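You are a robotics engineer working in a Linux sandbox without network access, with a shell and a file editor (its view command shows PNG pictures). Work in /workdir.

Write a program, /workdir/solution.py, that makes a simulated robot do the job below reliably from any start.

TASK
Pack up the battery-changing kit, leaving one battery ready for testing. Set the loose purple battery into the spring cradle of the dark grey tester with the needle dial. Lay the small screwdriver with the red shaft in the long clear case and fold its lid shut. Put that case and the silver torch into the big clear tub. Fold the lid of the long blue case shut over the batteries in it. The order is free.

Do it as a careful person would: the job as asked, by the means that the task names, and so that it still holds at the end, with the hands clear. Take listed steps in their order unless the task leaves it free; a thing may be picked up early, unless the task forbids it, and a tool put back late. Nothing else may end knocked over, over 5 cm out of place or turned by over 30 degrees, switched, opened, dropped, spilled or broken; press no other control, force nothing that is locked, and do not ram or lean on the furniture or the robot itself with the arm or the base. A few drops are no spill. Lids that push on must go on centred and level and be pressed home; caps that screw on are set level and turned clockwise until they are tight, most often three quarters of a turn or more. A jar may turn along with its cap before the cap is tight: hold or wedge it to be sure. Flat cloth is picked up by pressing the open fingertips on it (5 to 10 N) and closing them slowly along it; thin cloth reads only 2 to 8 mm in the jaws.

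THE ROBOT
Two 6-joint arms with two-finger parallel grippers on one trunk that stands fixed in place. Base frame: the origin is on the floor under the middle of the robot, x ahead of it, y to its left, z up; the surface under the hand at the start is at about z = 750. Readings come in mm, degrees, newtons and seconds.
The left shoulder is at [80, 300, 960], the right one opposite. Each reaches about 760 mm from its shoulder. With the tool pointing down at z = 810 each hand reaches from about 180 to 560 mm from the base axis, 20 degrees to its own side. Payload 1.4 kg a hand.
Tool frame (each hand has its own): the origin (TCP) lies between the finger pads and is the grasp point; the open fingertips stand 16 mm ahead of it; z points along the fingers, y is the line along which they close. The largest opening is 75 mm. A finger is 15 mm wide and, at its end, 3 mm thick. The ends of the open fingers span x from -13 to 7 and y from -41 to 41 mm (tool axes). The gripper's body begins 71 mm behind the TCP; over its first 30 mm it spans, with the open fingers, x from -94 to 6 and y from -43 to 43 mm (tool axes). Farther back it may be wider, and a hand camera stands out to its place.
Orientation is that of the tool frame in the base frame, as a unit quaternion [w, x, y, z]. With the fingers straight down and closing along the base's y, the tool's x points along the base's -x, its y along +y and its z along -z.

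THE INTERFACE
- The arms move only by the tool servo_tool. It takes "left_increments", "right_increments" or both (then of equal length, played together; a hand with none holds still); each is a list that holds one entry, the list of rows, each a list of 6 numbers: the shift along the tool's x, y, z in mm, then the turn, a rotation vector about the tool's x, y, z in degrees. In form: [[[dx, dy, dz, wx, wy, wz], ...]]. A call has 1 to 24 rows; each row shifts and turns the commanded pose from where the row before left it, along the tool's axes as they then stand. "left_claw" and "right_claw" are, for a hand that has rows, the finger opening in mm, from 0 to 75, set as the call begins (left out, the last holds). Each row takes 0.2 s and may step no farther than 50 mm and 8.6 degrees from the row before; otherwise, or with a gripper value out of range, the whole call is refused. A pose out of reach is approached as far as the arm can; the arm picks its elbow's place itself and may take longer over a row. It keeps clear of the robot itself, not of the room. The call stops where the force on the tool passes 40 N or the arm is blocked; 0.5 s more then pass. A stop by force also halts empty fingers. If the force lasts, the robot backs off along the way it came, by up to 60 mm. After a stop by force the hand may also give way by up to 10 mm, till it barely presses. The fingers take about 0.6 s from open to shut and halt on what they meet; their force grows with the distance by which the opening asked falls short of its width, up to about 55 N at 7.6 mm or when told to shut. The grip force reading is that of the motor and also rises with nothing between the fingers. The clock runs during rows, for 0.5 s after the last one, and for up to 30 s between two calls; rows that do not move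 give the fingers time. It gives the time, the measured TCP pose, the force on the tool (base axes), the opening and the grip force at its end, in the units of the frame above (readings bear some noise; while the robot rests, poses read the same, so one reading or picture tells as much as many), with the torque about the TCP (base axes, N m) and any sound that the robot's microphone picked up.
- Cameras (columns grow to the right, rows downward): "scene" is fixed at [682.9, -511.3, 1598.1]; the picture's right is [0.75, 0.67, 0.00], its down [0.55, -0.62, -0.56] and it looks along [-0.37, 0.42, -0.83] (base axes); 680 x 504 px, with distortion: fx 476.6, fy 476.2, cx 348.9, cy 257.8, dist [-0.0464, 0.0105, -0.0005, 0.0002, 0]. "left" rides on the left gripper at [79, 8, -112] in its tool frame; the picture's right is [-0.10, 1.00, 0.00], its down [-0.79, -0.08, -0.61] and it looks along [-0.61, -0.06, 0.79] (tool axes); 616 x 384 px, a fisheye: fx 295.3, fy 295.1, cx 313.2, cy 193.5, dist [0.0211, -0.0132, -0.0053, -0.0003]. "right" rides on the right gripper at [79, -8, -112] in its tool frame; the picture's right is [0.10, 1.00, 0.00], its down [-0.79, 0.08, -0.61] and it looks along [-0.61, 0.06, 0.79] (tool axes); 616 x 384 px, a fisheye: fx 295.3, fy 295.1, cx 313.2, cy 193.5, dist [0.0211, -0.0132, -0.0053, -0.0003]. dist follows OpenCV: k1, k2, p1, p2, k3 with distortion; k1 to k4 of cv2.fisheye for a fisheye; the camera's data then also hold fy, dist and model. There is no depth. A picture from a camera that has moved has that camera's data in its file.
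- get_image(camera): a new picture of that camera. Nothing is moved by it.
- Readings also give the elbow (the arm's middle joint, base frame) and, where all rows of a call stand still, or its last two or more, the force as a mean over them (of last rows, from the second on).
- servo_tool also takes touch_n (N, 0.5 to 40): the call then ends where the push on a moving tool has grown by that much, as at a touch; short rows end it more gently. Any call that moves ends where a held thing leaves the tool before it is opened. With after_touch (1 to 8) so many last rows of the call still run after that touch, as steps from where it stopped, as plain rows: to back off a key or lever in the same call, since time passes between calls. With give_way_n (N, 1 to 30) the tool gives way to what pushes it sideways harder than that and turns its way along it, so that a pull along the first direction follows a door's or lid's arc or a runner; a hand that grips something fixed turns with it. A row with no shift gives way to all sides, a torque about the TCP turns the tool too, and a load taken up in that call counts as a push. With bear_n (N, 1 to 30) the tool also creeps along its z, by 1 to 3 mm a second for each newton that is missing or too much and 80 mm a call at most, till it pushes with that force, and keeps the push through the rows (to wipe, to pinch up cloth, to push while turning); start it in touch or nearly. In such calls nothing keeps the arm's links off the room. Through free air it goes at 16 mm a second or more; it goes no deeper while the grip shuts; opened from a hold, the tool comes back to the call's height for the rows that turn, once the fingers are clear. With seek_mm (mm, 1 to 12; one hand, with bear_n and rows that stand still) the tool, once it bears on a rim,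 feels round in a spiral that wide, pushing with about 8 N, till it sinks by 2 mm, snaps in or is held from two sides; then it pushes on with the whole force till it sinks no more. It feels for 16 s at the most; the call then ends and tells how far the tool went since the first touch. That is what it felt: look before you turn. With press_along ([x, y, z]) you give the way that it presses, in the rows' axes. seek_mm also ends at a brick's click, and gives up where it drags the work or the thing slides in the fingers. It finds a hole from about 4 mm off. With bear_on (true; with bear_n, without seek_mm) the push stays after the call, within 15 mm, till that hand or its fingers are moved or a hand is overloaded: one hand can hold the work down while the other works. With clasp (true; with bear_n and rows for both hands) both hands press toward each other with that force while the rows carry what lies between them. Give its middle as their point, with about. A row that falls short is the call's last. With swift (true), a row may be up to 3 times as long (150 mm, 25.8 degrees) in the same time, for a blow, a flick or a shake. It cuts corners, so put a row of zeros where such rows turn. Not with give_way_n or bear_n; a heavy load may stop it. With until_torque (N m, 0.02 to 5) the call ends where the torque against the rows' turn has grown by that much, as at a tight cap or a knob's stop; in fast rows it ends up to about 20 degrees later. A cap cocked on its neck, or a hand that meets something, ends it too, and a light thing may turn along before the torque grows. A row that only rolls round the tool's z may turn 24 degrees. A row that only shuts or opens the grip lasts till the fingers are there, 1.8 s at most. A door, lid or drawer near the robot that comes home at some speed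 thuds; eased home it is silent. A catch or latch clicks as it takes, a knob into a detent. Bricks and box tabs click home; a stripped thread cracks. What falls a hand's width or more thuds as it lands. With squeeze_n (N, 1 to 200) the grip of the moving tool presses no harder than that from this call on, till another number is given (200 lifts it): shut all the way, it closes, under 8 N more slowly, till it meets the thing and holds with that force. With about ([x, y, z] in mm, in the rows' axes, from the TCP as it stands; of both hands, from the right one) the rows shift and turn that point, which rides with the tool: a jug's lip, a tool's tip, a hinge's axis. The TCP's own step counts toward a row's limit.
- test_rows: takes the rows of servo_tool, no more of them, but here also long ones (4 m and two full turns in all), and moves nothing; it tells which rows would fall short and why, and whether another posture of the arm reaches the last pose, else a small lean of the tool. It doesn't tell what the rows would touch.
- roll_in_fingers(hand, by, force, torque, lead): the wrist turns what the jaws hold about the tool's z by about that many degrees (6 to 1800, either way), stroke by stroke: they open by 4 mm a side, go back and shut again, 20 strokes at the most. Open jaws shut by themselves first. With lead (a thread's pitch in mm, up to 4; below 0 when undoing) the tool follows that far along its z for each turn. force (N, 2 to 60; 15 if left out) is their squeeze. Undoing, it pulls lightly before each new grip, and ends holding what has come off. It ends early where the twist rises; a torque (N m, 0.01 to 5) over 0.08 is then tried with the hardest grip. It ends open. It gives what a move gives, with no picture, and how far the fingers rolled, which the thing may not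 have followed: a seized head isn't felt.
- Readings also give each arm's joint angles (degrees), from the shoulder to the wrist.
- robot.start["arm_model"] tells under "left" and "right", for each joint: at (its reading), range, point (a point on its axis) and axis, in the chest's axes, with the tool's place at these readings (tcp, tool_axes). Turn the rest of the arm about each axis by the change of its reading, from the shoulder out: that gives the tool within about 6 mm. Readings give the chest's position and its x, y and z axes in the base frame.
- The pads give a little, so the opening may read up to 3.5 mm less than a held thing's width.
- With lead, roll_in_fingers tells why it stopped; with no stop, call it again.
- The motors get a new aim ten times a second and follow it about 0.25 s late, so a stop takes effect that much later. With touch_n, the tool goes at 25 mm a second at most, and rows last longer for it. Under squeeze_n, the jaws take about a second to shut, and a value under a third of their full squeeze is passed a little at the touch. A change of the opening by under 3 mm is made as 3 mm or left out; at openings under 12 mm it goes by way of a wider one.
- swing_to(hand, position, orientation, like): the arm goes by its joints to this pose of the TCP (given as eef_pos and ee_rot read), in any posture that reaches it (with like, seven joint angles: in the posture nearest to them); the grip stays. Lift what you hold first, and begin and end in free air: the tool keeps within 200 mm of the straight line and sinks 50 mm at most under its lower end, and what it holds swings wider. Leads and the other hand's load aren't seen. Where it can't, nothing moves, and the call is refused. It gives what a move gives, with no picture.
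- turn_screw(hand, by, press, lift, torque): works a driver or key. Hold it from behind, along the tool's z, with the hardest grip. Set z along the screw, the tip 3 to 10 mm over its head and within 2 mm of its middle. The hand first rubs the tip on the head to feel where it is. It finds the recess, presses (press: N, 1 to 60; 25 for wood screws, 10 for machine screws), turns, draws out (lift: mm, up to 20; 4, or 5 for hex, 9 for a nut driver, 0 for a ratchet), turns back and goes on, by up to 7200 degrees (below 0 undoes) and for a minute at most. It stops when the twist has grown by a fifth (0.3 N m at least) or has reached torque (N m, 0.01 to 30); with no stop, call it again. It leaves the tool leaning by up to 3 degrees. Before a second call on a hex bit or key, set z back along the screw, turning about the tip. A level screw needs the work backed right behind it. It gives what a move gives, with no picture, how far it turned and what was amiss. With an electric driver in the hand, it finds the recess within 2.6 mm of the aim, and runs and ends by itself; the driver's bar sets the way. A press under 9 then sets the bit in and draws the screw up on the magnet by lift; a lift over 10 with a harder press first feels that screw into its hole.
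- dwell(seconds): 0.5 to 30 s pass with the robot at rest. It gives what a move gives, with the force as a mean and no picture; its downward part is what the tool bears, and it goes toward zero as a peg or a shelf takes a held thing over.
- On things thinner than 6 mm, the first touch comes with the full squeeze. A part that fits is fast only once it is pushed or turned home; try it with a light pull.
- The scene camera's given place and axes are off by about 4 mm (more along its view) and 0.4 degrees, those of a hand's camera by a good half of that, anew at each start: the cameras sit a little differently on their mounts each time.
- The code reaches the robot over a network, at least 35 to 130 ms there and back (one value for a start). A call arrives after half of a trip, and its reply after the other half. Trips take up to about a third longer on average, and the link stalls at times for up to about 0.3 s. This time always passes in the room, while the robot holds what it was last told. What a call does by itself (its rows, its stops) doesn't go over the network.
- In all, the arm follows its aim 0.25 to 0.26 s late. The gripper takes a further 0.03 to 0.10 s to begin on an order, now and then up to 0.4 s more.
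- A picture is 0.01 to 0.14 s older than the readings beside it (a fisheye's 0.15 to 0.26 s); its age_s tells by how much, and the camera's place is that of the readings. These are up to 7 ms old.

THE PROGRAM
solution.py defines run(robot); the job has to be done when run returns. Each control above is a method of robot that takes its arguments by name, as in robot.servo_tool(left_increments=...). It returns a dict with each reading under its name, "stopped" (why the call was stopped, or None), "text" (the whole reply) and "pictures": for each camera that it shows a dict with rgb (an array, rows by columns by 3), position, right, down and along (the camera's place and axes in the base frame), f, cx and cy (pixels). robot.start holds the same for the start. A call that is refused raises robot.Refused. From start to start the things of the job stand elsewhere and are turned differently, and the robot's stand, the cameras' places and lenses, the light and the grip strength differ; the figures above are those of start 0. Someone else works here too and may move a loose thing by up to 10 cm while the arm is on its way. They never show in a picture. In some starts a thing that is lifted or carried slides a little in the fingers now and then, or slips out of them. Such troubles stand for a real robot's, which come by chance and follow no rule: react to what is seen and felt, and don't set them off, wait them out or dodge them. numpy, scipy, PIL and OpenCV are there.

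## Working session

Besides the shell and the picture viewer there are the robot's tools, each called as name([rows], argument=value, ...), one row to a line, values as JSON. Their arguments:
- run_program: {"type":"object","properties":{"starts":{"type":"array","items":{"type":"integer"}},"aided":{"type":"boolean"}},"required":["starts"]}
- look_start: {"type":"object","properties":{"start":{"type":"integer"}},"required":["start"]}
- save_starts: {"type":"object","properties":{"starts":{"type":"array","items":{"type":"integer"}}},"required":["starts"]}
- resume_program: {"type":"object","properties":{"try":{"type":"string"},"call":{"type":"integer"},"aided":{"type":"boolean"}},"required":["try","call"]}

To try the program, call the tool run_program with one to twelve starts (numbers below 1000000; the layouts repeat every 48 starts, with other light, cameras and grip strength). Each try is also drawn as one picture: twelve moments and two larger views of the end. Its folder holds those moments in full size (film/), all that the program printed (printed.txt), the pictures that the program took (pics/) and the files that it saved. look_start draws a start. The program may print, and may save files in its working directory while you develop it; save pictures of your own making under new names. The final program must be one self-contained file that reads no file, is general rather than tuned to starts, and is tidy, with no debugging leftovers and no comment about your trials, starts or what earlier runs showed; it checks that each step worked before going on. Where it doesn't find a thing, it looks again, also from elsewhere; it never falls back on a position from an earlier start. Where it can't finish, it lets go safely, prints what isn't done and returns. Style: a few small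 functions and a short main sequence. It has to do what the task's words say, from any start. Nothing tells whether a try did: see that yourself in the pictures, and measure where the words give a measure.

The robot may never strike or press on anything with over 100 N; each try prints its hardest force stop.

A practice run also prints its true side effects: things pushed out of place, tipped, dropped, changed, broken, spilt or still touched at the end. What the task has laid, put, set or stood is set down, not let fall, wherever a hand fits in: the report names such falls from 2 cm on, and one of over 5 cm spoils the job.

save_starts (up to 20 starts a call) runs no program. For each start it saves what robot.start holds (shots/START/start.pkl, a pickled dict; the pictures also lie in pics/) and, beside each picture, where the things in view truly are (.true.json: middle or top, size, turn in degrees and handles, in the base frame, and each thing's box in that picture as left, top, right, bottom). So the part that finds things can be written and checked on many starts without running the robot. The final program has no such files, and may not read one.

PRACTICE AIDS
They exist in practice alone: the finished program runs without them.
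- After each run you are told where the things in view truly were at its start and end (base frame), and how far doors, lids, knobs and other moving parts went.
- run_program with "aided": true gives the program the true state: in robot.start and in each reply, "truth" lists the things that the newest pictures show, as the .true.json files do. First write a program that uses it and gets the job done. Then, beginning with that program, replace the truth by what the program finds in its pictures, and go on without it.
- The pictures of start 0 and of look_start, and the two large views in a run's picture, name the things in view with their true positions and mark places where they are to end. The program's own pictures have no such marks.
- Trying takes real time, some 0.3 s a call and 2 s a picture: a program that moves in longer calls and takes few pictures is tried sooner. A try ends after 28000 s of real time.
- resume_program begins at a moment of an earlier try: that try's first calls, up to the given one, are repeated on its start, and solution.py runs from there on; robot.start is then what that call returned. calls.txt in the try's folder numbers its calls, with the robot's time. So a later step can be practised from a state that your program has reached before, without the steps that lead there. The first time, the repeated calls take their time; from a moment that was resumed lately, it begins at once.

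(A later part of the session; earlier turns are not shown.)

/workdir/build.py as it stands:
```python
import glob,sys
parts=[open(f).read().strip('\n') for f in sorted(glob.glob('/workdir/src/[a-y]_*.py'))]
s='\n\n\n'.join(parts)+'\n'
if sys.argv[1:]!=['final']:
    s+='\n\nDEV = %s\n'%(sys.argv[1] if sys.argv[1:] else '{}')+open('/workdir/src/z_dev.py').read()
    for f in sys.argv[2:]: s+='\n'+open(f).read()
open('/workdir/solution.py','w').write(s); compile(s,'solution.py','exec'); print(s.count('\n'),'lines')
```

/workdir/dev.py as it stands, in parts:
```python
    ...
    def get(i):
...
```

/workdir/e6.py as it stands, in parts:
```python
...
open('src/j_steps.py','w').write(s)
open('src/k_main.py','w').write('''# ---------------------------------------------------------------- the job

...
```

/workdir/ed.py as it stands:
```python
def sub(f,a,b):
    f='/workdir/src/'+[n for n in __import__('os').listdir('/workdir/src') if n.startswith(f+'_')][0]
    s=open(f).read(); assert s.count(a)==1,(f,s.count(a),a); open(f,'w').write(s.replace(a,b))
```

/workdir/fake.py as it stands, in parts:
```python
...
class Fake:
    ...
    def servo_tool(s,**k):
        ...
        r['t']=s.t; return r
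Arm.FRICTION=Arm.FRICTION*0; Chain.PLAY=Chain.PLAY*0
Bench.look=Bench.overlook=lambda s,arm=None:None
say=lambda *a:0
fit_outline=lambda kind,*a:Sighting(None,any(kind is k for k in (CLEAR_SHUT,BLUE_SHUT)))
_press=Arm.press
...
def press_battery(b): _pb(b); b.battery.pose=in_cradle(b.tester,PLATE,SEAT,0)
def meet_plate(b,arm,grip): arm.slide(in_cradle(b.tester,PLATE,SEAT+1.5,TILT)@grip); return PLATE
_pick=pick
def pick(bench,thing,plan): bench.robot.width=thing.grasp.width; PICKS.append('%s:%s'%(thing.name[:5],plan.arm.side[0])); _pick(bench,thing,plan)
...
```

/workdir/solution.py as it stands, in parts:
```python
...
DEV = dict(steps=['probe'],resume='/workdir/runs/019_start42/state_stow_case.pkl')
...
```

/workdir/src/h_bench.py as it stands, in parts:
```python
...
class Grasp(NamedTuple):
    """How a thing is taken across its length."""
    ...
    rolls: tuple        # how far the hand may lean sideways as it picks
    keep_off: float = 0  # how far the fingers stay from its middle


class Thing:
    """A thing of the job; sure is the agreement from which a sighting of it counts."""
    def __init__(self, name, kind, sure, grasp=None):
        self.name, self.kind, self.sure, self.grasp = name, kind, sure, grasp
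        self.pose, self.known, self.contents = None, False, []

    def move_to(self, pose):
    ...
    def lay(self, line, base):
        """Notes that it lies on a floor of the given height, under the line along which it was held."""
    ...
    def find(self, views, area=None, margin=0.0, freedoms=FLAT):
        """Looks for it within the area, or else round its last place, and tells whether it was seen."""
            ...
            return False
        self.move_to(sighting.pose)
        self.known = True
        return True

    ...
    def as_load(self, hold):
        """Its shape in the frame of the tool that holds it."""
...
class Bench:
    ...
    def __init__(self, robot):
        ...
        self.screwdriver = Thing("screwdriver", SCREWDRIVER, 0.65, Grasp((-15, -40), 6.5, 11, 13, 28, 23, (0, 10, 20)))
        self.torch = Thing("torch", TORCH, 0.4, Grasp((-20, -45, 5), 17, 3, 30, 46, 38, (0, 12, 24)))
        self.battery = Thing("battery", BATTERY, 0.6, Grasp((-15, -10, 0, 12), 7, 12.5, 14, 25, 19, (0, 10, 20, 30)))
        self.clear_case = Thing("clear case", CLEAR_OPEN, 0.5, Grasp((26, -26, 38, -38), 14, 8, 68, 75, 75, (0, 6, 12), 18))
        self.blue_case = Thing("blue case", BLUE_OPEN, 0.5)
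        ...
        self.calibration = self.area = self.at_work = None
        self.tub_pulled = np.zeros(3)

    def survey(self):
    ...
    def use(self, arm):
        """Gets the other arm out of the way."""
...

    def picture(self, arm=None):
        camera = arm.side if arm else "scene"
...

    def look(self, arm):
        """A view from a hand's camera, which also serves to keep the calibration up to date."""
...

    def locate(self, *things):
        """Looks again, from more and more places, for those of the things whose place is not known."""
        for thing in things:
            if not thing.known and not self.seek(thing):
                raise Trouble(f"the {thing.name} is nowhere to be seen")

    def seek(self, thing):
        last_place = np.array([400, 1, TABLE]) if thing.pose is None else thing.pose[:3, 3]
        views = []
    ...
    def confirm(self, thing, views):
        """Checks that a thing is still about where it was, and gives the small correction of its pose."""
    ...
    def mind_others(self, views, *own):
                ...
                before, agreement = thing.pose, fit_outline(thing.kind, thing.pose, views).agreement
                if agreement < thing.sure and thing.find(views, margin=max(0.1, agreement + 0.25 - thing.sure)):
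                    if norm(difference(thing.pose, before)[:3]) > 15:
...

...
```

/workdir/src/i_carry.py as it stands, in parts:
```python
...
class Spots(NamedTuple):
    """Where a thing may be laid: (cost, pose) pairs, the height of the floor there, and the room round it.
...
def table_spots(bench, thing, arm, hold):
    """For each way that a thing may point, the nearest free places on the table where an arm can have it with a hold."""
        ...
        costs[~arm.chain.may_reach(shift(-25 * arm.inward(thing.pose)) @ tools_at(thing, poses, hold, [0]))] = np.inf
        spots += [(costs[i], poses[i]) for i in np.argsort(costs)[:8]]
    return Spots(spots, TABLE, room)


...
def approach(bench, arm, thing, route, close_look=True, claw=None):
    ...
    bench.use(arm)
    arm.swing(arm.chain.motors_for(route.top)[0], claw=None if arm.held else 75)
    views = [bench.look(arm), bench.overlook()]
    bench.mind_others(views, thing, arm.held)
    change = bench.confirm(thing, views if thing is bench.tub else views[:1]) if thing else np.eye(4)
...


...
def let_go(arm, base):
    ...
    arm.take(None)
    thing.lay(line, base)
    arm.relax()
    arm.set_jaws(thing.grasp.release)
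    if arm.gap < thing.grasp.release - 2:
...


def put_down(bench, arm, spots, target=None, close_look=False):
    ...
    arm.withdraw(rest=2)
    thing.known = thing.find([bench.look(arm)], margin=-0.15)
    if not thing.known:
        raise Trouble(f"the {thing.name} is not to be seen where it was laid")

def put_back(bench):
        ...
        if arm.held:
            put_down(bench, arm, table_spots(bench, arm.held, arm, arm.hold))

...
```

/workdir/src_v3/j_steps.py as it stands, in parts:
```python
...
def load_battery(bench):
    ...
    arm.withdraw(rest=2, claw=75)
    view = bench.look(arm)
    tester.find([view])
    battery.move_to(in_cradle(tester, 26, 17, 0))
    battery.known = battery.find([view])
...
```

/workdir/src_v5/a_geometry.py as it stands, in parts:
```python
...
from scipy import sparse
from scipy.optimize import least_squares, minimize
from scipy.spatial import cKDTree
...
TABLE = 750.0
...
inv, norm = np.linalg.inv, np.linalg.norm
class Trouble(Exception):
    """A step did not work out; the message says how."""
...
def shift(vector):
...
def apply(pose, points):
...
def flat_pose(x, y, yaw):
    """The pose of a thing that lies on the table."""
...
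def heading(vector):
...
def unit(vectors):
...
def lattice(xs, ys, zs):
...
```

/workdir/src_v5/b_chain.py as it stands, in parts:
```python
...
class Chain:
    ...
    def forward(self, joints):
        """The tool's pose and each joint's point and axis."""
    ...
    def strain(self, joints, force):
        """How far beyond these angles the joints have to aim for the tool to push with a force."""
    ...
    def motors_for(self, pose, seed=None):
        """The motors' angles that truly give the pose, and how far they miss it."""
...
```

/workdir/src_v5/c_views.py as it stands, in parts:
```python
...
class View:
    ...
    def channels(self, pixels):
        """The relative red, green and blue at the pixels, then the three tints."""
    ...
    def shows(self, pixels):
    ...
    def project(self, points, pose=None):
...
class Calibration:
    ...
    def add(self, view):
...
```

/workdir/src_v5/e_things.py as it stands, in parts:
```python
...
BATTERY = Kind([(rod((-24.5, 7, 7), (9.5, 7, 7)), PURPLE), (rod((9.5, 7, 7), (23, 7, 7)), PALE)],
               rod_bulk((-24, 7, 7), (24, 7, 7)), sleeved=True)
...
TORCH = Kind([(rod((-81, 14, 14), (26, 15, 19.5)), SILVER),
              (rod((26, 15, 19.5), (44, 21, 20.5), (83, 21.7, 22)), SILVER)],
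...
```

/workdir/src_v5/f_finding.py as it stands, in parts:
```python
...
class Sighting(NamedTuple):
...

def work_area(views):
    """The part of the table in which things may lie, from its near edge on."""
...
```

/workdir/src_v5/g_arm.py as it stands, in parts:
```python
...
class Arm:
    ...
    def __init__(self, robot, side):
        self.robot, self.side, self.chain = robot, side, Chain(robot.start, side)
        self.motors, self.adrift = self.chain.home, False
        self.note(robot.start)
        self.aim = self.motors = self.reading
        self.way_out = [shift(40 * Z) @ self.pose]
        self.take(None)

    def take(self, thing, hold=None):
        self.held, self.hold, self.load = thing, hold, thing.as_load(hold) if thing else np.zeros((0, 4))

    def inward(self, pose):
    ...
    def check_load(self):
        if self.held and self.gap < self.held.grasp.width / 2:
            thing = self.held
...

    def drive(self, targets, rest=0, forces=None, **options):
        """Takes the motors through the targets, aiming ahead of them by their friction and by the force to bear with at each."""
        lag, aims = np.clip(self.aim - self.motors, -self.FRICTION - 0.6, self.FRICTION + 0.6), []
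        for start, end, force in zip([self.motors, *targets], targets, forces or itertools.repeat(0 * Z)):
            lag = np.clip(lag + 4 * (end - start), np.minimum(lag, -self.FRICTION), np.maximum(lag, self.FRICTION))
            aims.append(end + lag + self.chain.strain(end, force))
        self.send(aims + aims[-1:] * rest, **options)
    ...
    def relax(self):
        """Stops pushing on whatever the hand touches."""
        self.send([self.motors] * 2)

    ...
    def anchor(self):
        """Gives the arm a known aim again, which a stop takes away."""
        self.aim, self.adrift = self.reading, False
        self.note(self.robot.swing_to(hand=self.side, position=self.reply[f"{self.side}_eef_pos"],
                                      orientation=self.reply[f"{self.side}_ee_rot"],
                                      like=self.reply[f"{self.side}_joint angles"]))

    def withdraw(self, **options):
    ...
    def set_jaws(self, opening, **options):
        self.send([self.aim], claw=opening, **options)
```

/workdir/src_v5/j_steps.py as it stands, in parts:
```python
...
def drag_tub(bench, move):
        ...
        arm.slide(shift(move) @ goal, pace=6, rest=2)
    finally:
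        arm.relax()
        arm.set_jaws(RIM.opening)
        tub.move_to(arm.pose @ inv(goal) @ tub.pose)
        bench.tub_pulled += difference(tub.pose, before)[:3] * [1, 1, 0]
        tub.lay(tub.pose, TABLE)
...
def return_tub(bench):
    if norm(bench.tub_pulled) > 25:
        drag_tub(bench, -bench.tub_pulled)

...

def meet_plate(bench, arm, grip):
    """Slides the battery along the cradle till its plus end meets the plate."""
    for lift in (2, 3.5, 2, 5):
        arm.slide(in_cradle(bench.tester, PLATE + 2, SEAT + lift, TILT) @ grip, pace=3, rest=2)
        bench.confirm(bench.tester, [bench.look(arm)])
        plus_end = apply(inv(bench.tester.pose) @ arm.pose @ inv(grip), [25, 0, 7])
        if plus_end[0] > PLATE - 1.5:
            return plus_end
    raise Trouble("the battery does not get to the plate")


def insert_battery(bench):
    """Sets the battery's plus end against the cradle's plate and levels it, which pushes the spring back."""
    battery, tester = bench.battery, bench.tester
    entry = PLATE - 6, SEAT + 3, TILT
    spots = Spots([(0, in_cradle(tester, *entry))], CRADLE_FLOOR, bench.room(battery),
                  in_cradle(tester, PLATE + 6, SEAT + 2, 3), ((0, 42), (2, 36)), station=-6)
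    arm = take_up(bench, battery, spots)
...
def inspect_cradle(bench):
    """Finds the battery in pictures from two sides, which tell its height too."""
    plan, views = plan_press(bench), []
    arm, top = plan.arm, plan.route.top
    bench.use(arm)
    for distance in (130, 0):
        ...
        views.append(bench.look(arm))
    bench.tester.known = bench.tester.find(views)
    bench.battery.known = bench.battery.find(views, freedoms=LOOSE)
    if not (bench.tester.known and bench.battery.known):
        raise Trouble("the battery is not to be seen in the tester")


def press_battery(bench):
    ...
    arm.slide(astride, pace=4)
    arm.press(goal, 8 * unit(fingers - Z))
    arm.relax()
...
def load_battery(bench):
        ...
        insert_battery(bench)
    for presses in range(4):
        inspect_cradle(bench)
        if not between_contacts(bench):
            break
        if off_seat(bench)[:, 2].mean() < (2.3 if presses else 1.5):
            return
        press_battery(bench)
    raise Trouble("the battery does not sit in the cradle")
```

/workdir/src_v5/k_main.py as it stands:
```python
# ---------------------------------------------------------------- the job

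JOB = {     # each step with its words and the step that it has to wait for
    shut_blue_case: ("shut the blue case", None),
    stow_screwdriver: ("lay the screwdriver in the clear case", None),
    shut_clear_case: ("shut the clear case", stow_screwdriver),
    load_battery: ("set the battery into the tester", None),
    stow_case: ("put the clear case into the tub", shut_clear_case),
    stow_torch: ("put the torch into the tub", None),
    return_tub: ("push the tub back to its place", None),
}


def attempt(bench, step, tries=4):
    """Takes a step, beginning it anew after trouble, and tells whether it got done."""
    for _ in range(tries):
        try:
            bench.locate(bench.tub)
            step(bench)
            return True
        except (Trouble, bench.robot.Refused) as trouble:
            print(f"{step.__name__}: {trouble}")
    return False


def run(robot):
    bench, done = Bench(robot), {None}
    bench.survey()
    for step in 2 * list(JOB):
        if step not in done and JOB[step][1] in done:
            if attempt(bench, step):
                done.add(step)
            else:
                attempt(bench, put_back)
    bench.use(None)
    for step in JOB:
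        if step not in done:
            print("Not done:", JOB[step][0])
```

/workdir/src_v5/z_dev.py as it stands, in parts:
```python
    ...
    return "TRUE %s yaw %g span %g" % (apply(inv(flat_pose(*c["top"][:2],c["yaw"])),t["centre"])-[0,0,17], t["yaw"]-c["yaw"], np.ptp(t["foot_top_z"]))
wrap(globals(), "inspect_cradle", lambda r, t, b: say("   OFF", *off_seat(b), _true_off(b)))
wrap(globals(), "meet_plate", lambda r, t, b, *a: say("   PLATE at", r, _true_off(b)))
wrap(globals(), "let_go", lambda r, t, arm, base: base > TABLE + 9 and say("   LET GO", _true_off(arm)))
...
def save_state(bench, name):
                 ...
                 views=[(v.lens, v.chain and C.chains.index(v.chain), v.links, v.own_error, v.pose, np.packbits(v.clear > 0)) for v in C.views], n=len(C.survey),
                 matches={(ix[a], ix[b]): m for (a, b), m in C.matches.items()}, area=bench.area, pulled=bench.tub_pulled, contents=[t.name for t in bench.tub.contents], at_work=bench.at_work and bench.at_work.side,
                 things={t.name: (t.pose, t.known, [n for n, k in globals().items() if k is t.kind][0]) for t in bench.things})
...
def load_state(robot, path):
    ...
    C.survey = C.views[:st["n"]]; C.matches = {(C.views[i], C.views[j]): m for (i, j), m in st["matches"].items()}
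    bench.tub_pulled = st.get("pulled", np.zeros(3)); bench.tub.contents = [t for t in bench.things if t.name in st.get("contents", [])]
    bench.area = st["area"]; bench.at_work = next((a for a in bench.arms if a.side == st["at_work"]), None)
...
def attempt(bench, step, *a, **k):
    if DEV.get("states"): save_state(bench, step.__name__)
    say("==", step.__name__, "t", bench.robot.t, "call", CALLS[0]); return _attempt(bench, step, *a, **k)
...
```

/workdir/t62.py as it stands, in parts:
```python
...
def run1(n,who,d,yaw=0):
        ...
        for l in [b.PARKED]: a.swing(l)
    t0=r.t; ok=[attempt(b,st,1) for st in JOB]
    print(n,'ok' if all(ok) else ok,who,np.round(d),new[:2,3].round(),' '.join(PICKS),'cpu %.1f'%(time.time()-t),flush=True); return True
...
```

```bash
cd /workdir && grep -h -i -E "slid|slip|left the tool" runs/*/log.txt runs/*/printed.txt | cut -c1-330; python3 t64.py '1[7-9]' | python3 -c "
import sys,re,numpy as np
run=''
for l in sys.stdin:
    if l.startswith('runs'): run=l.split()[0]; seen=set(); continue
    t=np.array(re.search(r'tool \[([^]]*)\]',l).group(1).split(),float); k=l[9:20]
    if np.hypot(t[0],t[2])>3.5 and k not in seen: seen.add(k); print(run,l.rstrip()[:130])
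" | head -40
```

```text
  #109 t241.8 l (643.5 110.2 788.2) z [ 58.8  17.9 -78.8] F [-0.2 -0.5 -0.3] gap 0.0 45.3 stopped in row 8 (left hand): the held thing left the tool; the commanded pose is now the measured one | battery>667,97,774,-78/33 | tester>661,105,760,-89 | tub>586,-106,808,87/116 | battery test>697,108,764,-89/27 | inhand [14.   9.9 -8.9
!! load_battery: the battery slipped out of the fingers
  #69 t107.9 l (592.2 52.3 785.7) z [ 33.    1.7 -94.4] F [ 0.3 -0.5  0.2] gap 10.3 1.2 stopped in row 3 (left hand): the held thing left the tool; the commanded pose is now the measured one
!! load_battery: the left arm stopped: stopped in row 3 (left hand): the held thing left the tool; the commanded pose is now the measured one
  #109 t166.9 l (513.8 31.8 793.7) z [ 30.2 -30.4 -90.4] F [-1.4 -0.5  1.2] gap 0.0 41.3 stopped in row 5 (left hand): the held thing left the tool; the commanded pose is now the measured one | battery>522,29,772,-102/29 | tester>517,30,760,-94 | battery test>553,30,764,-94/27 | inhand [-0.6  0.3 -8. ] yaw -7 span 29/19
!! load_battery: the battery slipped out of the fingers
  #174 t281.3 l (641.3 -0.9 785.8) z [ 45.1 -52.6 -72.1] F [ 3.2 -1.9 -1.3] gap 0.0 0.0 stopped in row 1 (left hand): the held thing left the tool; the commanded pose is now the measured one | battery>656,-17,771,-91/25 | tester>654,-17,760,-93 | battery test>690,-15,764,-93/27
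  #224 t380.0 l (627.9 5.1 764.7) z [ 35.  -36.9 -86.1] F [-0.8 -0.3 -0.2] gap 0.0 44.5 stopped in row 5 (left hand): the held thing left the tool; the commanded pose is now the measured one | battery>660,-13,771,-97/23 | tester>659,-13,760,-100 | battery test>695,-16,764,-100/27 | inhand [10.4 33.6  8.8] yaw -5 span 23/24
!! load_battery: the battery slipped out of the fingers
  #183 t258.5 l (596.2 135.5 802.8) z [ 31.2   4.3 -94.9] F [-1.1 -0.3 -0.1] gap 9.0 0.1 stopped in row 3 (left hand): the held thing left the tool; the commanded pose is now the measured one
load_battery: the battery slipped out of the fingers
load_battery: the left arm stopped: stopped in row 3 (left hand): the held thing left the tool; the commanded pose is now the measured one
load_battery: the battery slipped out of the fingers
load_battery: the battery slipped out of the fingers
runs/017_start22     29 l battery     frame [-87.4  19.2] world [ 89.4 -19.4  -2.7] tool [-0.4 75.7 51.5]
runs/018_start17     98 l clear case  frame [-561.7  559.3] world [ 555.9 -562.9   -0. ] tool [-545.5 -562.8  107.8]
runs/018_start17    112 r torch       frame [-561.7  559.3] world [ 553.8 -561.5    1.6] tool [-598.  -506.2  -90.5]
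runs/018_start23     29 l battery     frame [ 5.3 -4.7] world [ 0.1 -1.2 -3.6] tool [-1.  -0.8  3.5]
runs/018_start4     20 r screwdriver frame [-2.5  1.3] world [ 2.  -3.6  0.5] tool [ 3.9 -0.5 -1.2]
runs/019_start23     35 l battery     frame [ 5.5 -4.7] world [ 1.  -4.1 -4.5] tool [-3.8 -1.2  4.7]
runs/019_start23     72 r torch       frame [ 5.3 -2.7] world [-4.1 -1.1  0.9] tool [ 3.8 -0.9 -2. ]
runs/019_start4     18 r screwdriver frame [-2.5  1.5] world [ 2.2 -3.5 -0.4] tool [ 4.1 -0.6 -0.3]
runs/019_start4     61 r torch       frame [-0.6 -0.7] world [-3.  -4.5  0.3] tool [ 4.4  3.  -0.7]
runs/019_start42     41 l battery     frame [-1.  -5.1] world [-1.1  4.1 -0.8] tool [ 3.2 -2.2 -1.9]
```

```bash
cd /workdir && awk '/^== stow_screwdriver/{f=1} /^== shut_clear/{exit} f{print}' runs/019_start42/log.txt | head -42 | sed -E -e 's/\.0\b//g; s/ +/ /g; s/\[ /[/g' | cut -c1-260; cat runs/020_start42/log.txt | head -20 | cut -c1-200
```

```text
== stow_screwdriver t 69.4 call 37
 approach right screwdriver holding None cost 0.5 goal (324.5 -79.9 766.1) x [-30.8 -67.6 -66.9] z [27.7 60.9 -74.3]
 #38 t74.3 r (288.1 -160.8 906.8) z [28.1 61.2 -73.9] F [1.9 0.7 1.4] gap 74.6 0.1 
 look 15 (#39) own [0.24, 0.24, -0.01, -0.03, -0.06, 0] matches 159 0.2s
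 scene 16
 search ['SCREWDRIVER'] (321.6 -86.4 750) yaw -114.7 agree 0.94 moved [0.3 0.4 -0.2] 0.0s
 #41 t76.1 r (287.7 -159.7 907.1) z [28.2 61.3 -73.8] F [2.1 0.9 0.8] gap 27.8 0 
 #42 t78.5 r (313.6 -100.7 787.3) z [27.2 60.5 -74.9] F [-1.3 -1. 1.4] gap 27.8 0.1 
 look 17 (#43) own [0, 0, 0, 0, 0, 0] matches 0 0.1s
 search ['SCREWDRIVER'] (323.9 -80.6 750) yaw -114.7 agree 0.79 moved [2.3 5.8 -0. ] 0.2s
 #44 t79.9 r (317.5 -93.7 787.6) z [27.9 60.7 -74.4] F [-1.7 -2.1 0.1] gap 27.8 0 
 #45 t80.7 r (319.2 -92.3 789.9) z [27.7 60.6 -74.5] F [-0.9 0.5 -4.7] gap 27.8 0.2 
 settled [1.1 0.8 0. -0.1 0.2 -0. ] lag [0.5 -0.9 -0.1 -0.3 0.6 0.4]
 #46 t82.2 r (323.5 -76.2 766.7) z [27. 60.2 -75.1] F [-6.1 -5.9 9.9] gap 27.8 0 
 #47 t83.2 r (323.6 -76 766.7) z [27.2 60.1 -75.1] F [-6.3 -8. 13.7] gap 27.5 0 
 #48 t84 r (324 -76 766.9) z [27. 59.9 -75.4] F [-8. -8.8 13.8] gap 27.5 0 
 #49 t84.8 r (323.6 -75.9 766.8) z [26.8 60. -75.4] F [-5.3 -6.8 14.7] gap 27.5 0.1 
 #50 t85.7 r (323.7 -76.2 766.8) z [27.3 60. -75.2] F [-6.3 -8.3 13.1] gap 27.5 0.1 
 settled [-3.4 -2.5 0.7 -0.5 0.8 -0.3] lag [0.6 2. -0.2 -2.1 -0.4 -0.9]
 #51 t86.6 r (325.1 -75.6 767.1) z [27.8 60.2 -74.8] F [0.8 -0.5 0.2] gap 21.8 0 stops so far: 1, the hardest at 40 N | stopped in row 1 (right hand): the force on the tool passed its limit at 40 N (the readings are from after the stop); the commanded pose is 
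!! stow_screwdriver: the right arm stopped: stopped in row 1 (right hand): the force on the tool passed its limit at 40 N (the readings are from after the stop); the commanded pose is now the measured one
 approach right screwdriver holding None cost 0.5 goal (327.1 -73.6 766.1) x [-31.1 -67.5 -66.9] z [28. 60.8 -74.3]
 #52 t89.6 r (286.2 -164.8 906.3) z [28.4 60.8 -74.2] F [-1.9 1.5 -3.3] gap 21.8 0 stops so far: 1, the hardest at 40 N
 #53 t90.4 r (286 -164.9 906.3) z [28.3 60.8 -74.2] F [-0.7 0.7 -0.3] gap 21.8 0.1 stops so far: 1, the hardest at 40 N
 #54 t92 r (286.1 -157.8 902.8) z [27.3 60.8 -74.5] F [-2.7 -2.1 -0.7] gap 74.6 0.1 stops so far: 1, the hardest at 40 N
 look 18 (#55) own [0.17, -0.06, 0.03, -0.03, -0.01, -0.01] matches 190 0.2s
 scene 19
 search ['SCREWDRIVER'] (321.8 -86.2 750) yaw -114.7 agree 0.95 moved [-2.1 -5.6 0. ] 0.0s
 #57 t94.8 r (288.9 -157 903.8) z [27.7 60.2 -74.9] F [-3.6 0.2 -1.7] gap 28.2 0.1 stops so far: 1, the hardest at 40 N
 #58 t97.2 r (314.7 -98.4 788.7) z [28.1 60.7 -74.3] F [-2. -2.3 1.9] gap 28.2 0.1 stops so far: 1, the hardest at 40 N
 look 20 (#59) own [0.02, -0.07, -0.01, -0, -0, -0.01] matches 1 0.1s
 search ['SCREWDRIVER'] (323.6 -81 750) yaw -114.3 agree 0.80 moved [1.9 5.2 0.4] 0.2s
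 #60 t98.5 r (318.9 -92.8 788.5) z [27.7 61. -74.2] F [-1.7 -1.8 1.3] gap 28.2 0.1 stops so far: 1, the hardest at 40 N
 settled [0.9 0.7 -1.3 0. -0.1 -0. ] lag [0.3 0.2 -0.5 0.7 0. -0.1]
 #61 t100 r (325 -76.8 766.7) z [27.4 60.6 -74.7] F [-4.7 -6.5 8.8] gap 27.8 0.2 stops so far: 1, the hardest at 40 N
 #62 t100.8 r (324.6 -75.9 766.7) z [27.2 60.6 -74.7] F [-8.1 -9.1 12.8] gap 27.8 0 stops so far: 1, the hardest at 40 N
 #63 t101.7 r (324.4 -75.8 766.7) z [27.2 60.6 -74.7] F [-6.3 -7.3 13.3] gap 27.8 0.2 stops so far: 1, the hardest at 40 N
 #64 t102.5 r (324.4 -75.6 766.7) z [27.2 60.7 -74.7] F [-9.2 -9.8 14.6] gap 27.8 0 stops so far: 1, the hardest at 40 N
 #65 t103.3 r (324.5 -75.7 766.7) z [27.1 60.7 -74.7] F [-8. -8.7 13.5] gap 27.8 0 stops so far: 1, the hardest at 40 N
 settled [-2.3 -1.7 0.6 -0.3 0.3 -0. ] lag [0.7 1.8 -1.2 -1.5 -0.4 -0.5]
 #66 t104.8 r (330.9 -68.6 767.4) z [28. 62.4 -73. ] F [-0.6 0. 4.3] gap 12.8 29.7 stops so far: 1, the hardest at 40 N | screwdriver>323,-79,757,-114/16
 approach right clear case holding screwdriver cost 15 goal (557.6 78.4 771.4) x [-26. -68.2 -68.4] z [24.4 63.9 -73. ]
== probe t 0 call 249
  #250 t349.9 l (526.7 102.6 911.4) z [ 11.6  -3.9 -99.2] F [-0.5  0.2  0.7] gap 74.9 0.0 stops so far: 1, the hardest at 40 N
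  #251 t351.2 l (523.3 104.1 908.2) z [  9.5  -2.9 -99.5] F [-3.1  0.6 -0.7] gap 74.9 0.0 stops so far: 1, the hardest at 40 N
  #252 t353.4 l (552.6 93.3 804.1) z [  9.7  -3.3 -99.5] F [-6.9  2.6  0.2] gap 74.9 0.0 stops so far: 1, the hardest at 40 N
LAG 0 [-0.02, -0.42, 1.89, -1.75, -0.47, -0.47] [-1.1 -0.8 -4.1 -0.5 -0.2 -0.5]
  #253 t354.3 l (550.9 92.7 801.0) z [  9.6  -3.4 -99.5] F [ 8.2 -2.4 -0.5] gap 74.9 0.1 stops so far: 1, the hardest at 40 N
  #254 t355.1 l (553.1 91.7 804.1) z [ 10.7  -3.9 -99.4] F [14.7 -5.1 -1.5] gap 74.9 0.0 stops so far: 1, the hardest at 40 N
   settled [ 3.2 -1.8  0.4 -0.1 -0.5 -0.1] lag [-0.3 -1.8  2.  -0.8 -0.6 -0.2]
  #255 t357.3 l (523.9 102.5 914.1) z [ 10.3  -4.2 -99.4] F [ 0.4 -0.5 -1.5] gap 74.9 0.0 stops so far: 1, the hardest at 40 N
LAG 0 [-0.38, -1.81, 1.53, -0.7, -0.28, -0.53] [-0.6  2.8  8.3 -0.5 -0.9 -0.2]
  #256 t358.2 l (525.7 105.1 913.4) z [ 10.9  -3.1 -99.4] F [ 0.9 -1.3 -0.5] gap 74.9 0.1 stops so far: 1, the hardest at 40 N
  #257 t359.2 l (524.8 104.8 912.4) z [ 10.6  -3.7 -99.4] F [-9.1  2.6 -2. ] gap 74.9 0.1 stops so far: 1, the hardest at 40 N
   settled [ 2.6 -0.4  2.3 -0.  -0.5 -0.1] lag [-0.6 -1.6  2.1 -1.2 -0.5 -0.5]
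  #258 t361.4 l (553.8 89.9 805.1) z [ 10.   -3.8 -99.4] F [-7.6  4.2  0.5] gap 74.9 0.1 stops so far: 1, the hardest at 40 N
LAG 0 [-0.01, -0.94, 3.06, -2.42, -0.34, -0.11] [-1.9 -0.3 -4.9 -0.4 -0.2 -0.1]
  #259 t362.4 l (553.4 90.9 804.1) z [ 10.2  -3.6 -99.4] F [-3.7 -0.4 -0.2] gap 74.9 0.1 stops so far: 1, the hardest at 40 N
  #260 t363.2 l (553.9 92.4 804.4) z [ 10.6  -3.9 -99.4] F [ 6.3 -2.4 -1.6] gap 74.9 0.1 stops so far: 1, the hardest at 40 N
   settled [ 4.  -1.1  0.6 -0.2 -0.4  0.3] lag [-0.5 -2.   2.5 -1.2 -0.3 -0.7]
  #261 t365.5 l (524.8 104.0 915.1) z [ 10.   -3.7 -99.4] F [-0.1  0.3 -0.6] gap 74.9 0.1 stops so far: 1, the hardest at 40 N
LAG 0 [-0.43, -2.48, 3.05, -1.76, -0.23, -0.68] [-1.   3.5  7.1 -0.5 -1.1 -0.3]
```

```bash
cd /workdir && for r in 019_start22 019_start23; do awk '/^== stow_torch/{f=1} f{print}' runs/$r/log.txt | grep -E "TORCH|!!|approach|==" | head -16 | sed -E -e 's/\.0\b//g; s/ +/ /g; s/\[ /[/g' | cut -c1-160; done; grep -h "TORCH" runs/019_start{17,29,4,42}/log.txt | cut -c1-120 | awk '{print $5, $9}' | sort | uniq -c | sort -k2 | tail -30 | tr '\n' ';'; diff runs/019_start22/solution.py <(python3 build.py "dict(states=1)" >/dev/null; cat solution.py)
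```

```text
== stow_torch t 265.4 call 172
 approach right torch holding None cost 1.6 goal (320.1 -216.1 770.5) x [-11.3 -99.4 -0. ] z [20.7 -2.3 -97.8]
 search ['TORCH'] (321.6 -212.3 750) yaw -96.9 agree 0.64 moved [0.3 -1.1 -0.4] 0.2s
 search ['TORCH'] (321.3 -213 750) yaw -97.2 agree 0.60 moved [-0.4 -0.7 -0.3] 0.3s
 approach right tub holding torch cost 2.2 goal (503.2 -276 777.5) x [-100. 0. 0.3] z [-0.3 -17.4 -98.5]
 search ['TORCH'] (510.1 -275 757) yaw 177 agree 0.16 moved [2.2 1.7 -2.9] 0.2s
!! stow_torch: the torch is not to be seen where it was laid
 search ['TORCH'] (581.4 611.5 757) yaw -100.7 agree 0.32 moved [73.6 888.2 79.4] 0.7s
 search ['TORCH'] (581.5 611.5 757) yaw -100.7 agree 0.32 moved [73.7 888.1 79.3] 0.8s
 search ['TORCH'] (579.3 608 757) yaw -100.3 agree 0.33 moved [71.4 884.7 79.8] 0.8s
 search ['TORCH'] (587.8 653.7 757) yaw 74.6 agree 0.41 moved [79.9 930.4 -105.3] 0.8s
 search ['TORCH'] (574.3 604.7 757) yaw -101.6 agree 0.42 moved [66.4 881.4 78.5] 0.8s
 search ['TORCH'] (579.5 608.2 757) yaw -100.2 agree 0.34 moved [71.6 884.9 79.9] 0.8s
 search ['TORCH'] (574.6 604.9 757) yaw -101.5 agree 0.41 moved [66.7 881.6 78.6] 0.8s
 search ['TORCH'] (581.5 622.2 757) yaw -99.4 agree 0.31 moved [73.6 898.9 80.6] 0.8s
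 search ['TORCH'] (581.6 622.1 757) yaw -99.5 agree 0.31 moved [73.7 898.8 80.6] 0.8s
== stow_torch t 300.3 call 213
 approach right torch holding None cost 1.3 goal (307.9 -68.5 771) x [5.3 -98.1 -18.7] z [20.1 19.4 -96. ]
 search ['TORCH'] (309.7 -86.9 750) yaw -88.4 agree 0.77 moved [0.9 1. 0.8] 0.2s
 search ['TORCH'] (309.6 -85.8 750) yaw -88.8 agree 0.73 moved [-0. 1. -0.4] 0.3s
 approach right tub holding torch cost 2 goal (520.7 -16.2 779.5) x [-97.8 10.7 -17.9] z [20.4 31.1 -92.8]
 search ['TORCH'] (494.7 -12.3 757) yaw 179.3 agree 0.24 moved [-2.5 1.9 1.5] 0.2s
!! stow_torch: the torch is not to be seen where it was laid
 search ['TORCH'] (502.8 -10.5 757) yaw 178.1 agree 0.40 moved [5.5 3.7 0.3] 0.7s
 search ['TORCH'] (502.9 -9.8 757) yaw 178.4 agree 0.42 moved [5.7 4.4 0.6] 0.8s
 search ['TORCH'] (502.8 -10.1 757) yaw 178.1 agree 0.42 moved [5.6 4.1 0.4] 0.8s
 search ['TORCH'] (502.7 -10.3 757) yaw 177.9 agree 0.38 moved [5.5 3.9 0.1] 0.8s
 search ['TORCH'] (782.8 612.2 757) yaw -103.8 agree 0.38 moved [285.5 626.4 78.5] 0.8s
 search ['TORCH'] (636.9 600.6 757) yaw 70.6 agree 0.37 moved [139.6 614.8 -107.2] 0.8s
 search ['TORCH'] (782.7 612.7 757) yaw -103.6 agree 0.38 moved [285.5 626.9 78.6] 0.8s
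 search ['TORCH'] (494.3 -10.3 757) yaw 178.5 agree 0.32 moved [-2.9 3.9 0.7] 0.8s
 search ['TORCH'] (492.7 -10 757) yaw 178.4 agree 0.27 moved [-4.5 4.2 0.6] 0.8s
      1 0.0) 0.00;      2 750.0) 0.12;      1 750.0) 0.23;      1 750.0) 0.25;      1 750.0) 0.26;      1 750.0) 0.34;      2 750.0) 0.35;      1 750.0) 0.36;      1 750.0) 0.38;      1 750.0) 0.39;      1 750.0) 0.51;      1 750.0) 0.56;      1 750.0) 0.59;      1 750.0) 0.64;      1 750.0) 0.65;      1 750.0) 0.66;      1 750.0) 0.67;      2 750.0) 0.73;      1 750.0) 0.74;      1 750.0) 0.75;      1 750.0) 0.81;      1 757.0) 0.33;      1 757.0) 0.34;      1 757.0) 0.35;      1 757.0) 0.42;
```

```bash
cd /workdir && for r in runs/01[5-9]_*; do [ -f $r/log.txt ] && awk -v r=$r '/^==/{exit} /search/{printf "%s:%s ", substr($2,3,5), $9} END{print r}' $r/log.txt; done | grep ":" 
```

```text
SCREW:0.99 TORCH:0.75 BATTE:0.88 CLEAR:0.89 BLUE_:0.70 TESTE:0.99 TUB']:0.27 runs/015_start12
SCREW:0.96 TORCH:0.56 BATTE:0.84 CLEAR:0.79 BLUE_:0.77 TESTE:0.89 TUB']:0.25 runs/015_start13
SCREW:0.97 TORCH:0.77 BATTE:0.76 CLEAR:0.74 BLUE_:0.75 TESTE:0.94 TUB']:0.75 runs/015_start14
SCREW:0.96 TORCH:0.65 BATTE:0.79 CLEAR:0.72 BLUE_:0.73 TESTE:0.98 TUB']:0.26 runs/015_start2
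SCREW:0.94 TORCH:0.78 BATTE:0.71 CLEAR:0.75 BLUE_:0.74 TESTE:0.96 TUB']:0.27 runs/015_start3
SCREW:0.96 TORCH:0.66 BATTE:0.80 CLEAR:0.85 BLUE_:0.85 TESTE:0.94 TUB']:0.27 runs/015_start5
SCREW:0.93 TORCH:0.78 BATTE:0.82 CLEAR:0.71 BLUE_:0.78 TESTE:0.96 TUB']:0.69 runs/015_start6
SCREW:0.97 TORCH:0.59 BATTE:0.77 CLEAR:0.85 BLUE_:0.79 TESTE:0.93 TUB']:0.28 runs/015_start7
SCREW:0.97 TORCH:0.71 BATTE:0.80 CLEAR:0.90 BLUE_:0.71 TESTE:0.89 TUB']:0.22 runs/015_start9
SCREW:0.96 TORCH:0.78 BATTE:0.78 CLEAR:0.77 BLUE_:0.75 TESTE:0.94 TUB']:0.38 runs/016_start14
SCREW:0.93 TORCH:0.65 BATTE:0.79 CLEAR:0.83 BLUE_:0.78 TESTE:0.93 TUB']:0.76 runs/016_start5
SCREW:0.97 TORCH:0.68 BATTE:0.80 CLEAR:0.92 BLUE_:0.78 TESTE:0.91 TUB']:0.64 runs/016_start9
SCREW:0.96 TORCH:0.78 BATTE:0.84 CLEAR:0.73 BLUE_:0.76 TESTE:0.94 TUB']:0.67 runs/017_start14
SCREW:0.97 TORCH:0.75 BATTE:0.88 CLEAR:0.78 BLUE_:0.76 TESTE:0.92 TUB']:0.63 runs/017_start17
SCREW:0.96 TORCH:0.65 BATTE:0.85 CLEAR:0.79 BLUE_:0.81 TESTE:0.95 TUB']:0.69 runs/017_start22
SCREW:0.92 TORCH:0.66 BATTE:0.73 CLEAR:0.76 BLUE_:0.82 TESTE:0.91 TUB']:0.71 runs/017_start4
SCREW:0.95 TORCH:0.66 BATTE:0.82 CLEAR:0.82 BLUE_:0.82 TESTE:0.92 TUB']:0.75 runs/017_start5
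SCREW:0.96 TORCH:0.68 BATTE:0.83 CLEAR:0.90 BLUE_:0.75 TESTE:0.89 TUB']:0.66 runs/017_start9
SCREW:0.96 TORCH:0.74 BATTE:0.87 CLEAR:0.77 BLUE_:0.74 TESTE:0.91 TUB']:0.66 runs/018_start17
SCREW:0.96 TORCH:0.66 BATTE:0.89 CLEAR:0.82 BLUE_:0.81 TESTE:0.96 TUB']:0.71 runs/018_start22
SCREW:0.98 TORCH:0.74 BATTE:0.82 CLEAR:0.79 BLUE_:0.75 TESTE:0.94 TUB']:0.65 runs/018_start23
SCREW:0.93 TORCH:0.67 BATTE:0.73 CLEAR:0.76 BLUE_:0.81 TESTE:0.91 TUB']:0.71 runs/018_start4
SCREW:0.96 TORCH:0.68 BATTE:0.79 CLEAR:0.84 BLUE_:0.74 TESTE:0.93 TUB']:0.72 runs/018_start5
SCREW:0.96 TORCH:0.66 BATTE:0.82 CLEAR:0.90 BLUE_:0.76 TESTE:0.90 TUB']:0.65 runs/018_start9
SCREW:0.95 TORCH:0.74 BATTE:0.87 CLEAR:0.75 BLUE_:0.76 TESTE:0.92 TUB']:0.96 runs/019_start17
SCREW:0.97 TORCH:0.65 BATTE:0.86 CLEAR:0.80 BLUE_:0.81 TESTE:0.95 TUB']:0.96 runs/019_start22
SCREW:0.98 TORCH:0.73 BATTE:0.81 CLEAR:0.79 BLUE_:0.74 TESTE:0.94 TUB']:0.97 runs/019_start23
SCREW:0.92 TORCH:0.59 BATTE:0.79 CLEAR:0.88 BLUE_:0.80 TESTE:0.91 TUB']:0.95 runs/019_start29
SCREW:0.90 TORCH:0.64 BATTE:0.76 CLEAR:0.75 BLUE_:0.80 TESTE:0.92 TUB']:0.94 runs/019_start4
SCREW:0.98 TORCH:0.81 BATTE:0.71 CLEAR:0.87 BLUE_:0.81 TESTE:0.93 TUB']:0.91 runs/019_start42
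```

```bash
cd /workdir && cat > e11.py <<'EOF'
from ed import sub
sub('a','from scipy.optimize import least_squares, minimize','from scipy.optimize import least_squares')
# arm
sub('g','''        self.motors, self.adrift = self.chain.home, False
''','''        self.motors = self.chain.home
''')
sub('g','''        self.aim = self.motors = self.reading
        self.way_out''','''        self.aim = self.motors = self.reading
        self.adrift = False
        self.way_out''')
sub('g','''        self.held, self.hold, self.load = thing, hold, thing.as_load(hold) if thing else np.zeros((0, 4))
''','''        self.held, self.hold = thing, hold
        self.load, self.weight = (thing.as_load(hold), thing.grasp.weight * Z) if thing else (np.zeros((0, 4)), 0 * Z)
''')
sub('g','self.gap < self.held.grasp.width / 2:','self.gap < self.held.grasp.width - 7:')
sub('g','''        lag, aims = np.clip(self.aim - self.motors, -self.FRICTION - 0.6, self.FRICTION + 0.6), []
''','''        lag, aims = np.clip(self.aim - self.resting_aim(), -self.FRICTION - 0.6, self.FRICTION + 0.6), []
''')
sub('g','self.chain.strain(end, force))','self.chain.strain(end, force + self.weight))')
sub('g','''    def drive(self, targets''','''    def resting_aim(self):
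        """The aim that just bears the load where the arm stands."""
        return self.motors + self.chain.strain(self.motors, self.weight)

    def drive(self, targets''')
sub('g','self.send([self.motors] * 2)','self.send([self.resting_aim()] * 2)')
sub('g','''        """Gives the arm a known aim again, which a stop takes away."""
        self.aim, self.adrift = self.reading, False
        self.note(self.robot.swing_to(hand=self.side, position=self.reply[f"{self.side}_eef_pos"],
                                      orientation=self.reply[f"{self.side}_ee_rot"],
                                      like=self.reply[f"{self.side}_joint angles"]))
''','''        """Gives the arm a known aim again: the sum of its rows drifts, and a stop takes the aim away."""
        self.aim, self.adrift = self.resting_aim(), False
        pose = self.chain.forward(self.aim)[0]
        *xyz, w = Rotation.from_matrix(pose[:3, :3]).as_quat().tolist()
        self.note(self.robot.swing_to(hand=self.side, position=pose[:3, 3].tolist(), orientation=[w, *xyz],
                                      like=self.reply[f"{self.side}_joint angles"]))
''')
sub('g','''        self.send([self.aim], claw=opening, **options)''','''        self.relax()
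        self.send([self.aim], claw=opening, **options)''')
# bench
sub('h','''    keep_off: float = 0  # how far the fingers stay from its middle''','''    weight: float = 0   # in newtons
    keep_off: float = 0  # how far the fingers stay from its middle''')
sub('h','''        self.pose, self.known, self.contents = None, False, []''','''        self.pose, self.known, self.contents, self.vain_searches = None, False, [], 0''')
sub('h','Thing("torch", TORCH, 0.4, Grasp((-20, -45, 5), 17, 3, 30, 46, 38, (0, 12, 24)))','Thing("torch", TORCH, 0.45, Grasp((-20, -45, 5), 17, 3, 30, 46, 38, (0, 12, 24), 1.9))')
sub('h','(0, 6, 12), 18))','(0, 6, 12), 0.9, 18))')
sub('h','''    def locate(self, *things):
        """Looks again, from more and more places, for those of the things whose place is not known."""
        for thing in things:
            if not thing.known and not self.seek(thing):
                raise Trouble(f"the {thing.name} is nowhere to be seen")

    def seek(self, thing):
''','''    def locate(self, *needed):
        """Looks again for all things whose place is not known, since they may be needed or in the way."""
        for thing in self.things:
            if not thing.known and thing.vain_searches < 2 and not self.seek(thing):
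                thing.vain_searches += 1
        for thing in needed:
            if not thing.known:
                raise Trouble(f"the {thing.name} is nowhere to be seen")

    def seek(self, thing):
        """Looks for a thing from more and more places."""
''')
sub('h','''thing.find(views, margin=max(0.1, agreement + 0.25 - thing.sure)):''','''thing.find(views, margin=max(0.65, agreement + 0.25) - thing.sure):''')
# carry
sub('i','''    arm.swing(arm.chain.motors_for(route.top)[0], claw=None if arm.held else 75)
    views''','''    arm.swing(arm.chain.motors_for(route.top)[0], claw=None if arm.held else 75)
    arm.anchor()
    views''')
sub('i','''    thing.lay(line, base)
    arm.relax()
''','''    thing.lay(line, base)
''')
sub('i','''    thing.known = thing.find([bench.look(arm)], margin=-0.15)
''','''    view = bench.look(arm)
    thing.known = thing.find([view], margin=-0.15) or (thing is bench.torch and gleams(view, thing.pose))
''')
sub('i','''        spots += [(costs[i], poses[i]) for i in np.argsort(costs)[:8]]
    return Spots(spots, TABLE, room)''','''        spots += [(costs[i], poses[i]) for i in np.argsort(costs)[:8]]
    return Spots(spots, TABLE, room)''')
sub('i','''            put_down(bench, arm, table_spots(bench, arm.held, arm, arm.hold))''','''            spots = table_spots(bench, arm.held, arm, arm.hold)
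            spots.poses.append((0, flat_pose(*arm.held.pose[:2, 3], heading(arm.held.pose[:3, 0]))))
            put_down(bench, arm, spots)''')
sub('f','''def work_area(views):''','''def gleams(view, pose):
    """Whether the gleam along the torch's barrel shows, which it does even where its outline is lost against the tub."""
    strips = lattice(np.arange(-70, 80, 4), [-3, 0, 3, -19, 19], [30]).reshape(-1, 5, 3) - np.outer([0, 0, 0, 15, 15], Z)
    for y in range(-16, 17, 2):
        pixels = view.project(apply(pose, strips + y * Y))
        shine = (view.channels(pixels) @ [0, 0, 0, 2, 0, 1])[view.shows(pixels).all(1)]
        if len(shine) > 12 and np.median(shine[:, :3].mean(1) - shine[:, 3:].max(1)) > 0.2:
            return True
    return False


def work_area(views):''')
# steps
sub('j','''    finally:
        arm.relax()
''','''    finally:
''')
EOF
python3 e11.py && grep -n "relax()" src/*.py
```

```text
src/g_arm.py:165:        self.relax()
src/j_steps.py:228:    arm.relax()
src/j_steps.py:271:    arm.relax()
```

```bash
cd /workdir && cat > e12.py <<'EOF'
from ed import sub
import re
s=open('src/j_steps.py').read()
a=s.index('def meet_plate'); b=s.index('def insert_battery')
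s=s[:a]+'''def meet_plate(bench, arm, grip):
    """Slides the battery along the cradle till it nudges the plate; gives the grip, corrected if it has slid in the fingers."""
    tester = bench.tester
    for lift in (2, 3.5, 3.5, 2, 2):
        before = tester.pose
        arm.slide(in_cradle(tester, PLATE + 2, SEAT + lift, TILT) @ grip, pace=3, rest=2)
        bench.confirm(tester, [bench.look(arm)])
        touched = apply(inv(before), tester.pose[:3, 3])[0] > 0.8
        beyond = apply(inv(tester.pose) @ arm.pose @ inv(grip), [25, 0, 7])[0] - PLATE
        if touched and abs(beyond) < 2:
            return grip
        if touched or beyond > 1:
            grip = shift(beyond * X) @ grip
    raise Trouble("the battery does not get to the plate")


'''+s[b:]
open('src/j_steps.py','w').write(s)
sub('j','''    meet_plate(bench, arm, grip)
''','''    grip = meet_plate(bench, arm, grip)
''')
sub('j','''    bench.tester.known = bench.tester.find(views)
    bench.battery.known = bench.battery.find(views, freedoms=LOOSE)
    if not (bench.tester.known and bench.battery.known):
        raise Trouble("the battery is not to be seen in the tester")
''','''    tester.known, battery.known = tester.find(views), battery.find(views, freedoms=LOOSE)
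    if not (tester.known and battery.known):
        raise Trouble("the battery is not to be seen in the tester")
    if between_contacts(bench):
        at_plate = shift(-off_seat(bench)[1, 0] * tester.pose[:3, 0]) @ battery.pose
        battery.pose = fit_outline(BATTERY, at_plate, views, LOOSE[1:], (5, 3, 3, 3)).pose
''')
sub('j','''    plan, views = plan_press(bench), []
    arm, top = plan.arm, plan.route.top
''','''    tester, battery, plan, views = bench.tester, bench.battery, plan_press(bench), []
    arm, top = plan.arm, plan.route.top
''')
sub('j','8 * unit(fingers - Z)','8 * unit(fingers / 2 - Z)')
sub('j','''    for presses in range(4):
        inspect_cradle(bench)
        if not between_contacts(bench):
            break
        if off_seat(bench)[:, 2].mean() < (2.3 if presses else 1.5):
            return
        press_battery(bench)
    raise Trouble("the battery does not sit in the cradle")''','''    for allowed in ([0.5, 2.5], [1.3, 3.2], [1.8, 3.7], [2.5, 4.2]):
        inspect_cradle(bench)
        if between_contacts(bench) and np.all(off_seat(bench)[:, 2] < allowed):
            return
        if not between_contacts(bench) or norm(tester.drift) > 35:
            break
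        press_battery(bench)
    raise Trouble("the battery does not sit in the cradle")''')
sub('h','''        self.pose, self.known, self.contents, self.vain_searches = None, False, [], 0
''','''        self.pose, self.known, self.contents, self.vain_searches = None, False, [], 0
        self.drift = np.zeros(3)        # how far the robot's own work has shifted it
''')
sub('h','''        self.move_to(sighting.pose)
        self.known = True''','''        if hints and norm(sighting.pose[:3, 3] - self.pose[:3, 3]) < 30:
            self.drift += sighting.pose[:3, 3] - self.pose[:3, 3]
        self.move_to(sighting.pose)
        self.known = True''')
sub('h','''        self.tub_pulled = np.zeros(3)
''','')
sub('j','bench.tub_pulled += difference','tub.drift += difference')
sub('j','''    if norm(bench.tub_pulled) > 25:
        drag_tub(bench, -bench.tub_pulled)''','''    if norm(bench.tub.drift) > 25:
        drag_tub(bench, -bench.tub.drift)''')
sub('g','''        self.send([self.resting_aim()] * 2)''','''        if abs(self.aim - self.resting_aim()).max() > 0.25:
            self.send([self.resting_aim()] * 2)''')
# main
open('src/k_main.py','w').write('''# ---------------------------------------------------------------- the job

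JOB = {     # each step with its words and the step that it has to wait for
    Bench.survey: ("find the things", None),
    shut_blue_case: ("shut the blue case", Bench.survey),
    stow_screwdriver: ("lay the screwdriver in the clear case", Bench.survey),
    shut_clear_case: ("shut the clear case", stow_screwdriver),
    load_battery: ("set the battery into the tester", Bench.survey),
    stow_case: ("put the clear case into the tub", shut_clear_case),
    stow_torch: ("put the torch into the tub", Bench.survey),
    return_tub: ("push the tub back to its place", Bench.survey),
}


def attempt(bench, step, tries=4):
    """Takes a step, beginning it anew after trouble, and tells whether it got done."""
    for _ in range(tries):
        try:
            step(bench)
            return True
        except (Trouble, bench.robot.Refused) as trouble:
            print(f"{step.__name__}: {trouble}")
    return False


def run(robot):
    bench, done = Bench(robot), {None}
    for step in 2 * list(JOB):
        if step not in done and JOB[step][1] in done:
            if attempt(bench, step):
                done.add(step)
            else:
                attempt(bench, put_back)
    attempt(bench, Bench.stand_clear)
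    for step in JOB:
        if step not in done:
            print("Not done:", JOB[step][0])
''')
sub('h','''    def picture(self, arm=None):''','''    def stand_clear(self):
        self.use(None)

    def picture(self, arm=None):''')
sub('z','pulled=bench.tub_pulled,','drift={t.name: t.drift for t in bench.things},')
sub('z','''    bench.tub_pulled = st.get("pulled", np.zeros(3)); ''','''    for t in bench.things: t.drift = st.get("drift", {}).get(t.name, t.drift)
    ''')
sub('z','''    if DEV.get("states"): save_state''','''    if DEV.get("states") and bench.calibration: save_state''')
sub('z','''say("   PLATE at", r, _true_off(b))''','''say("   PLATE grip", short(inv(r)), "was", short(inv(a[1])), _true_off(b))''')
sub('z','''say("   OFF", *off_seat(b), _true_off(b))''','''say("   OFF", *off_seat(b), _true_off(b), "drift", b.tester.drift)''')
f=open('fake.py').read()
f=f.replace('''Arm.FRICTION=Arm''','''    def swing_to(s,hand,position,orientation,like): return s.servo_tool()
Arm.FRICTION=Arm''').replace('return PLATE\n','return grip\n').replace('ok=[attempt(b,st,1) for st in JOB]','ok=[attempt(b,st,1) for st in list(JOB)[1:]]').replace('fit_outline=lambda kind,*a:Sighting(None,','fit_outline=lambda kind,pose,*a:Sighting(pose,')
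open('fake.py','w').write(f)
f=open('t62.py').read().replace('for st in JOB]','for st in list(JOB)[1:]]'); open('t62.py','w').write(f)
EOF
python3 e12.py && python3 build.py "dict(states=1)" && python3 fake.py - 0 4 42
```

```text
1849 lines
0 ok 0 screw:l 0 3 0 batte:l 1 0 batte:l 0 3 3 clear:l 0 0 clear:r 0 2 torch:r 0 1 sim 36+202 calls 131 cpu 7.5
4 ok 0 screw:r 0 3 0 batte:l 0 1 batte:l 0 4 6 clear:l 0 0 clear:r 0 5 torch:r 0 6 sim 36+215 calls 133 cpu 14.9
42 ok 1 screw:r 0 10 0 batte:l 17 5 8 clear:l 1 0 clear:r 0 2 torch:r 0 5 sim 36+186 calls 119 cpu 7.8
```

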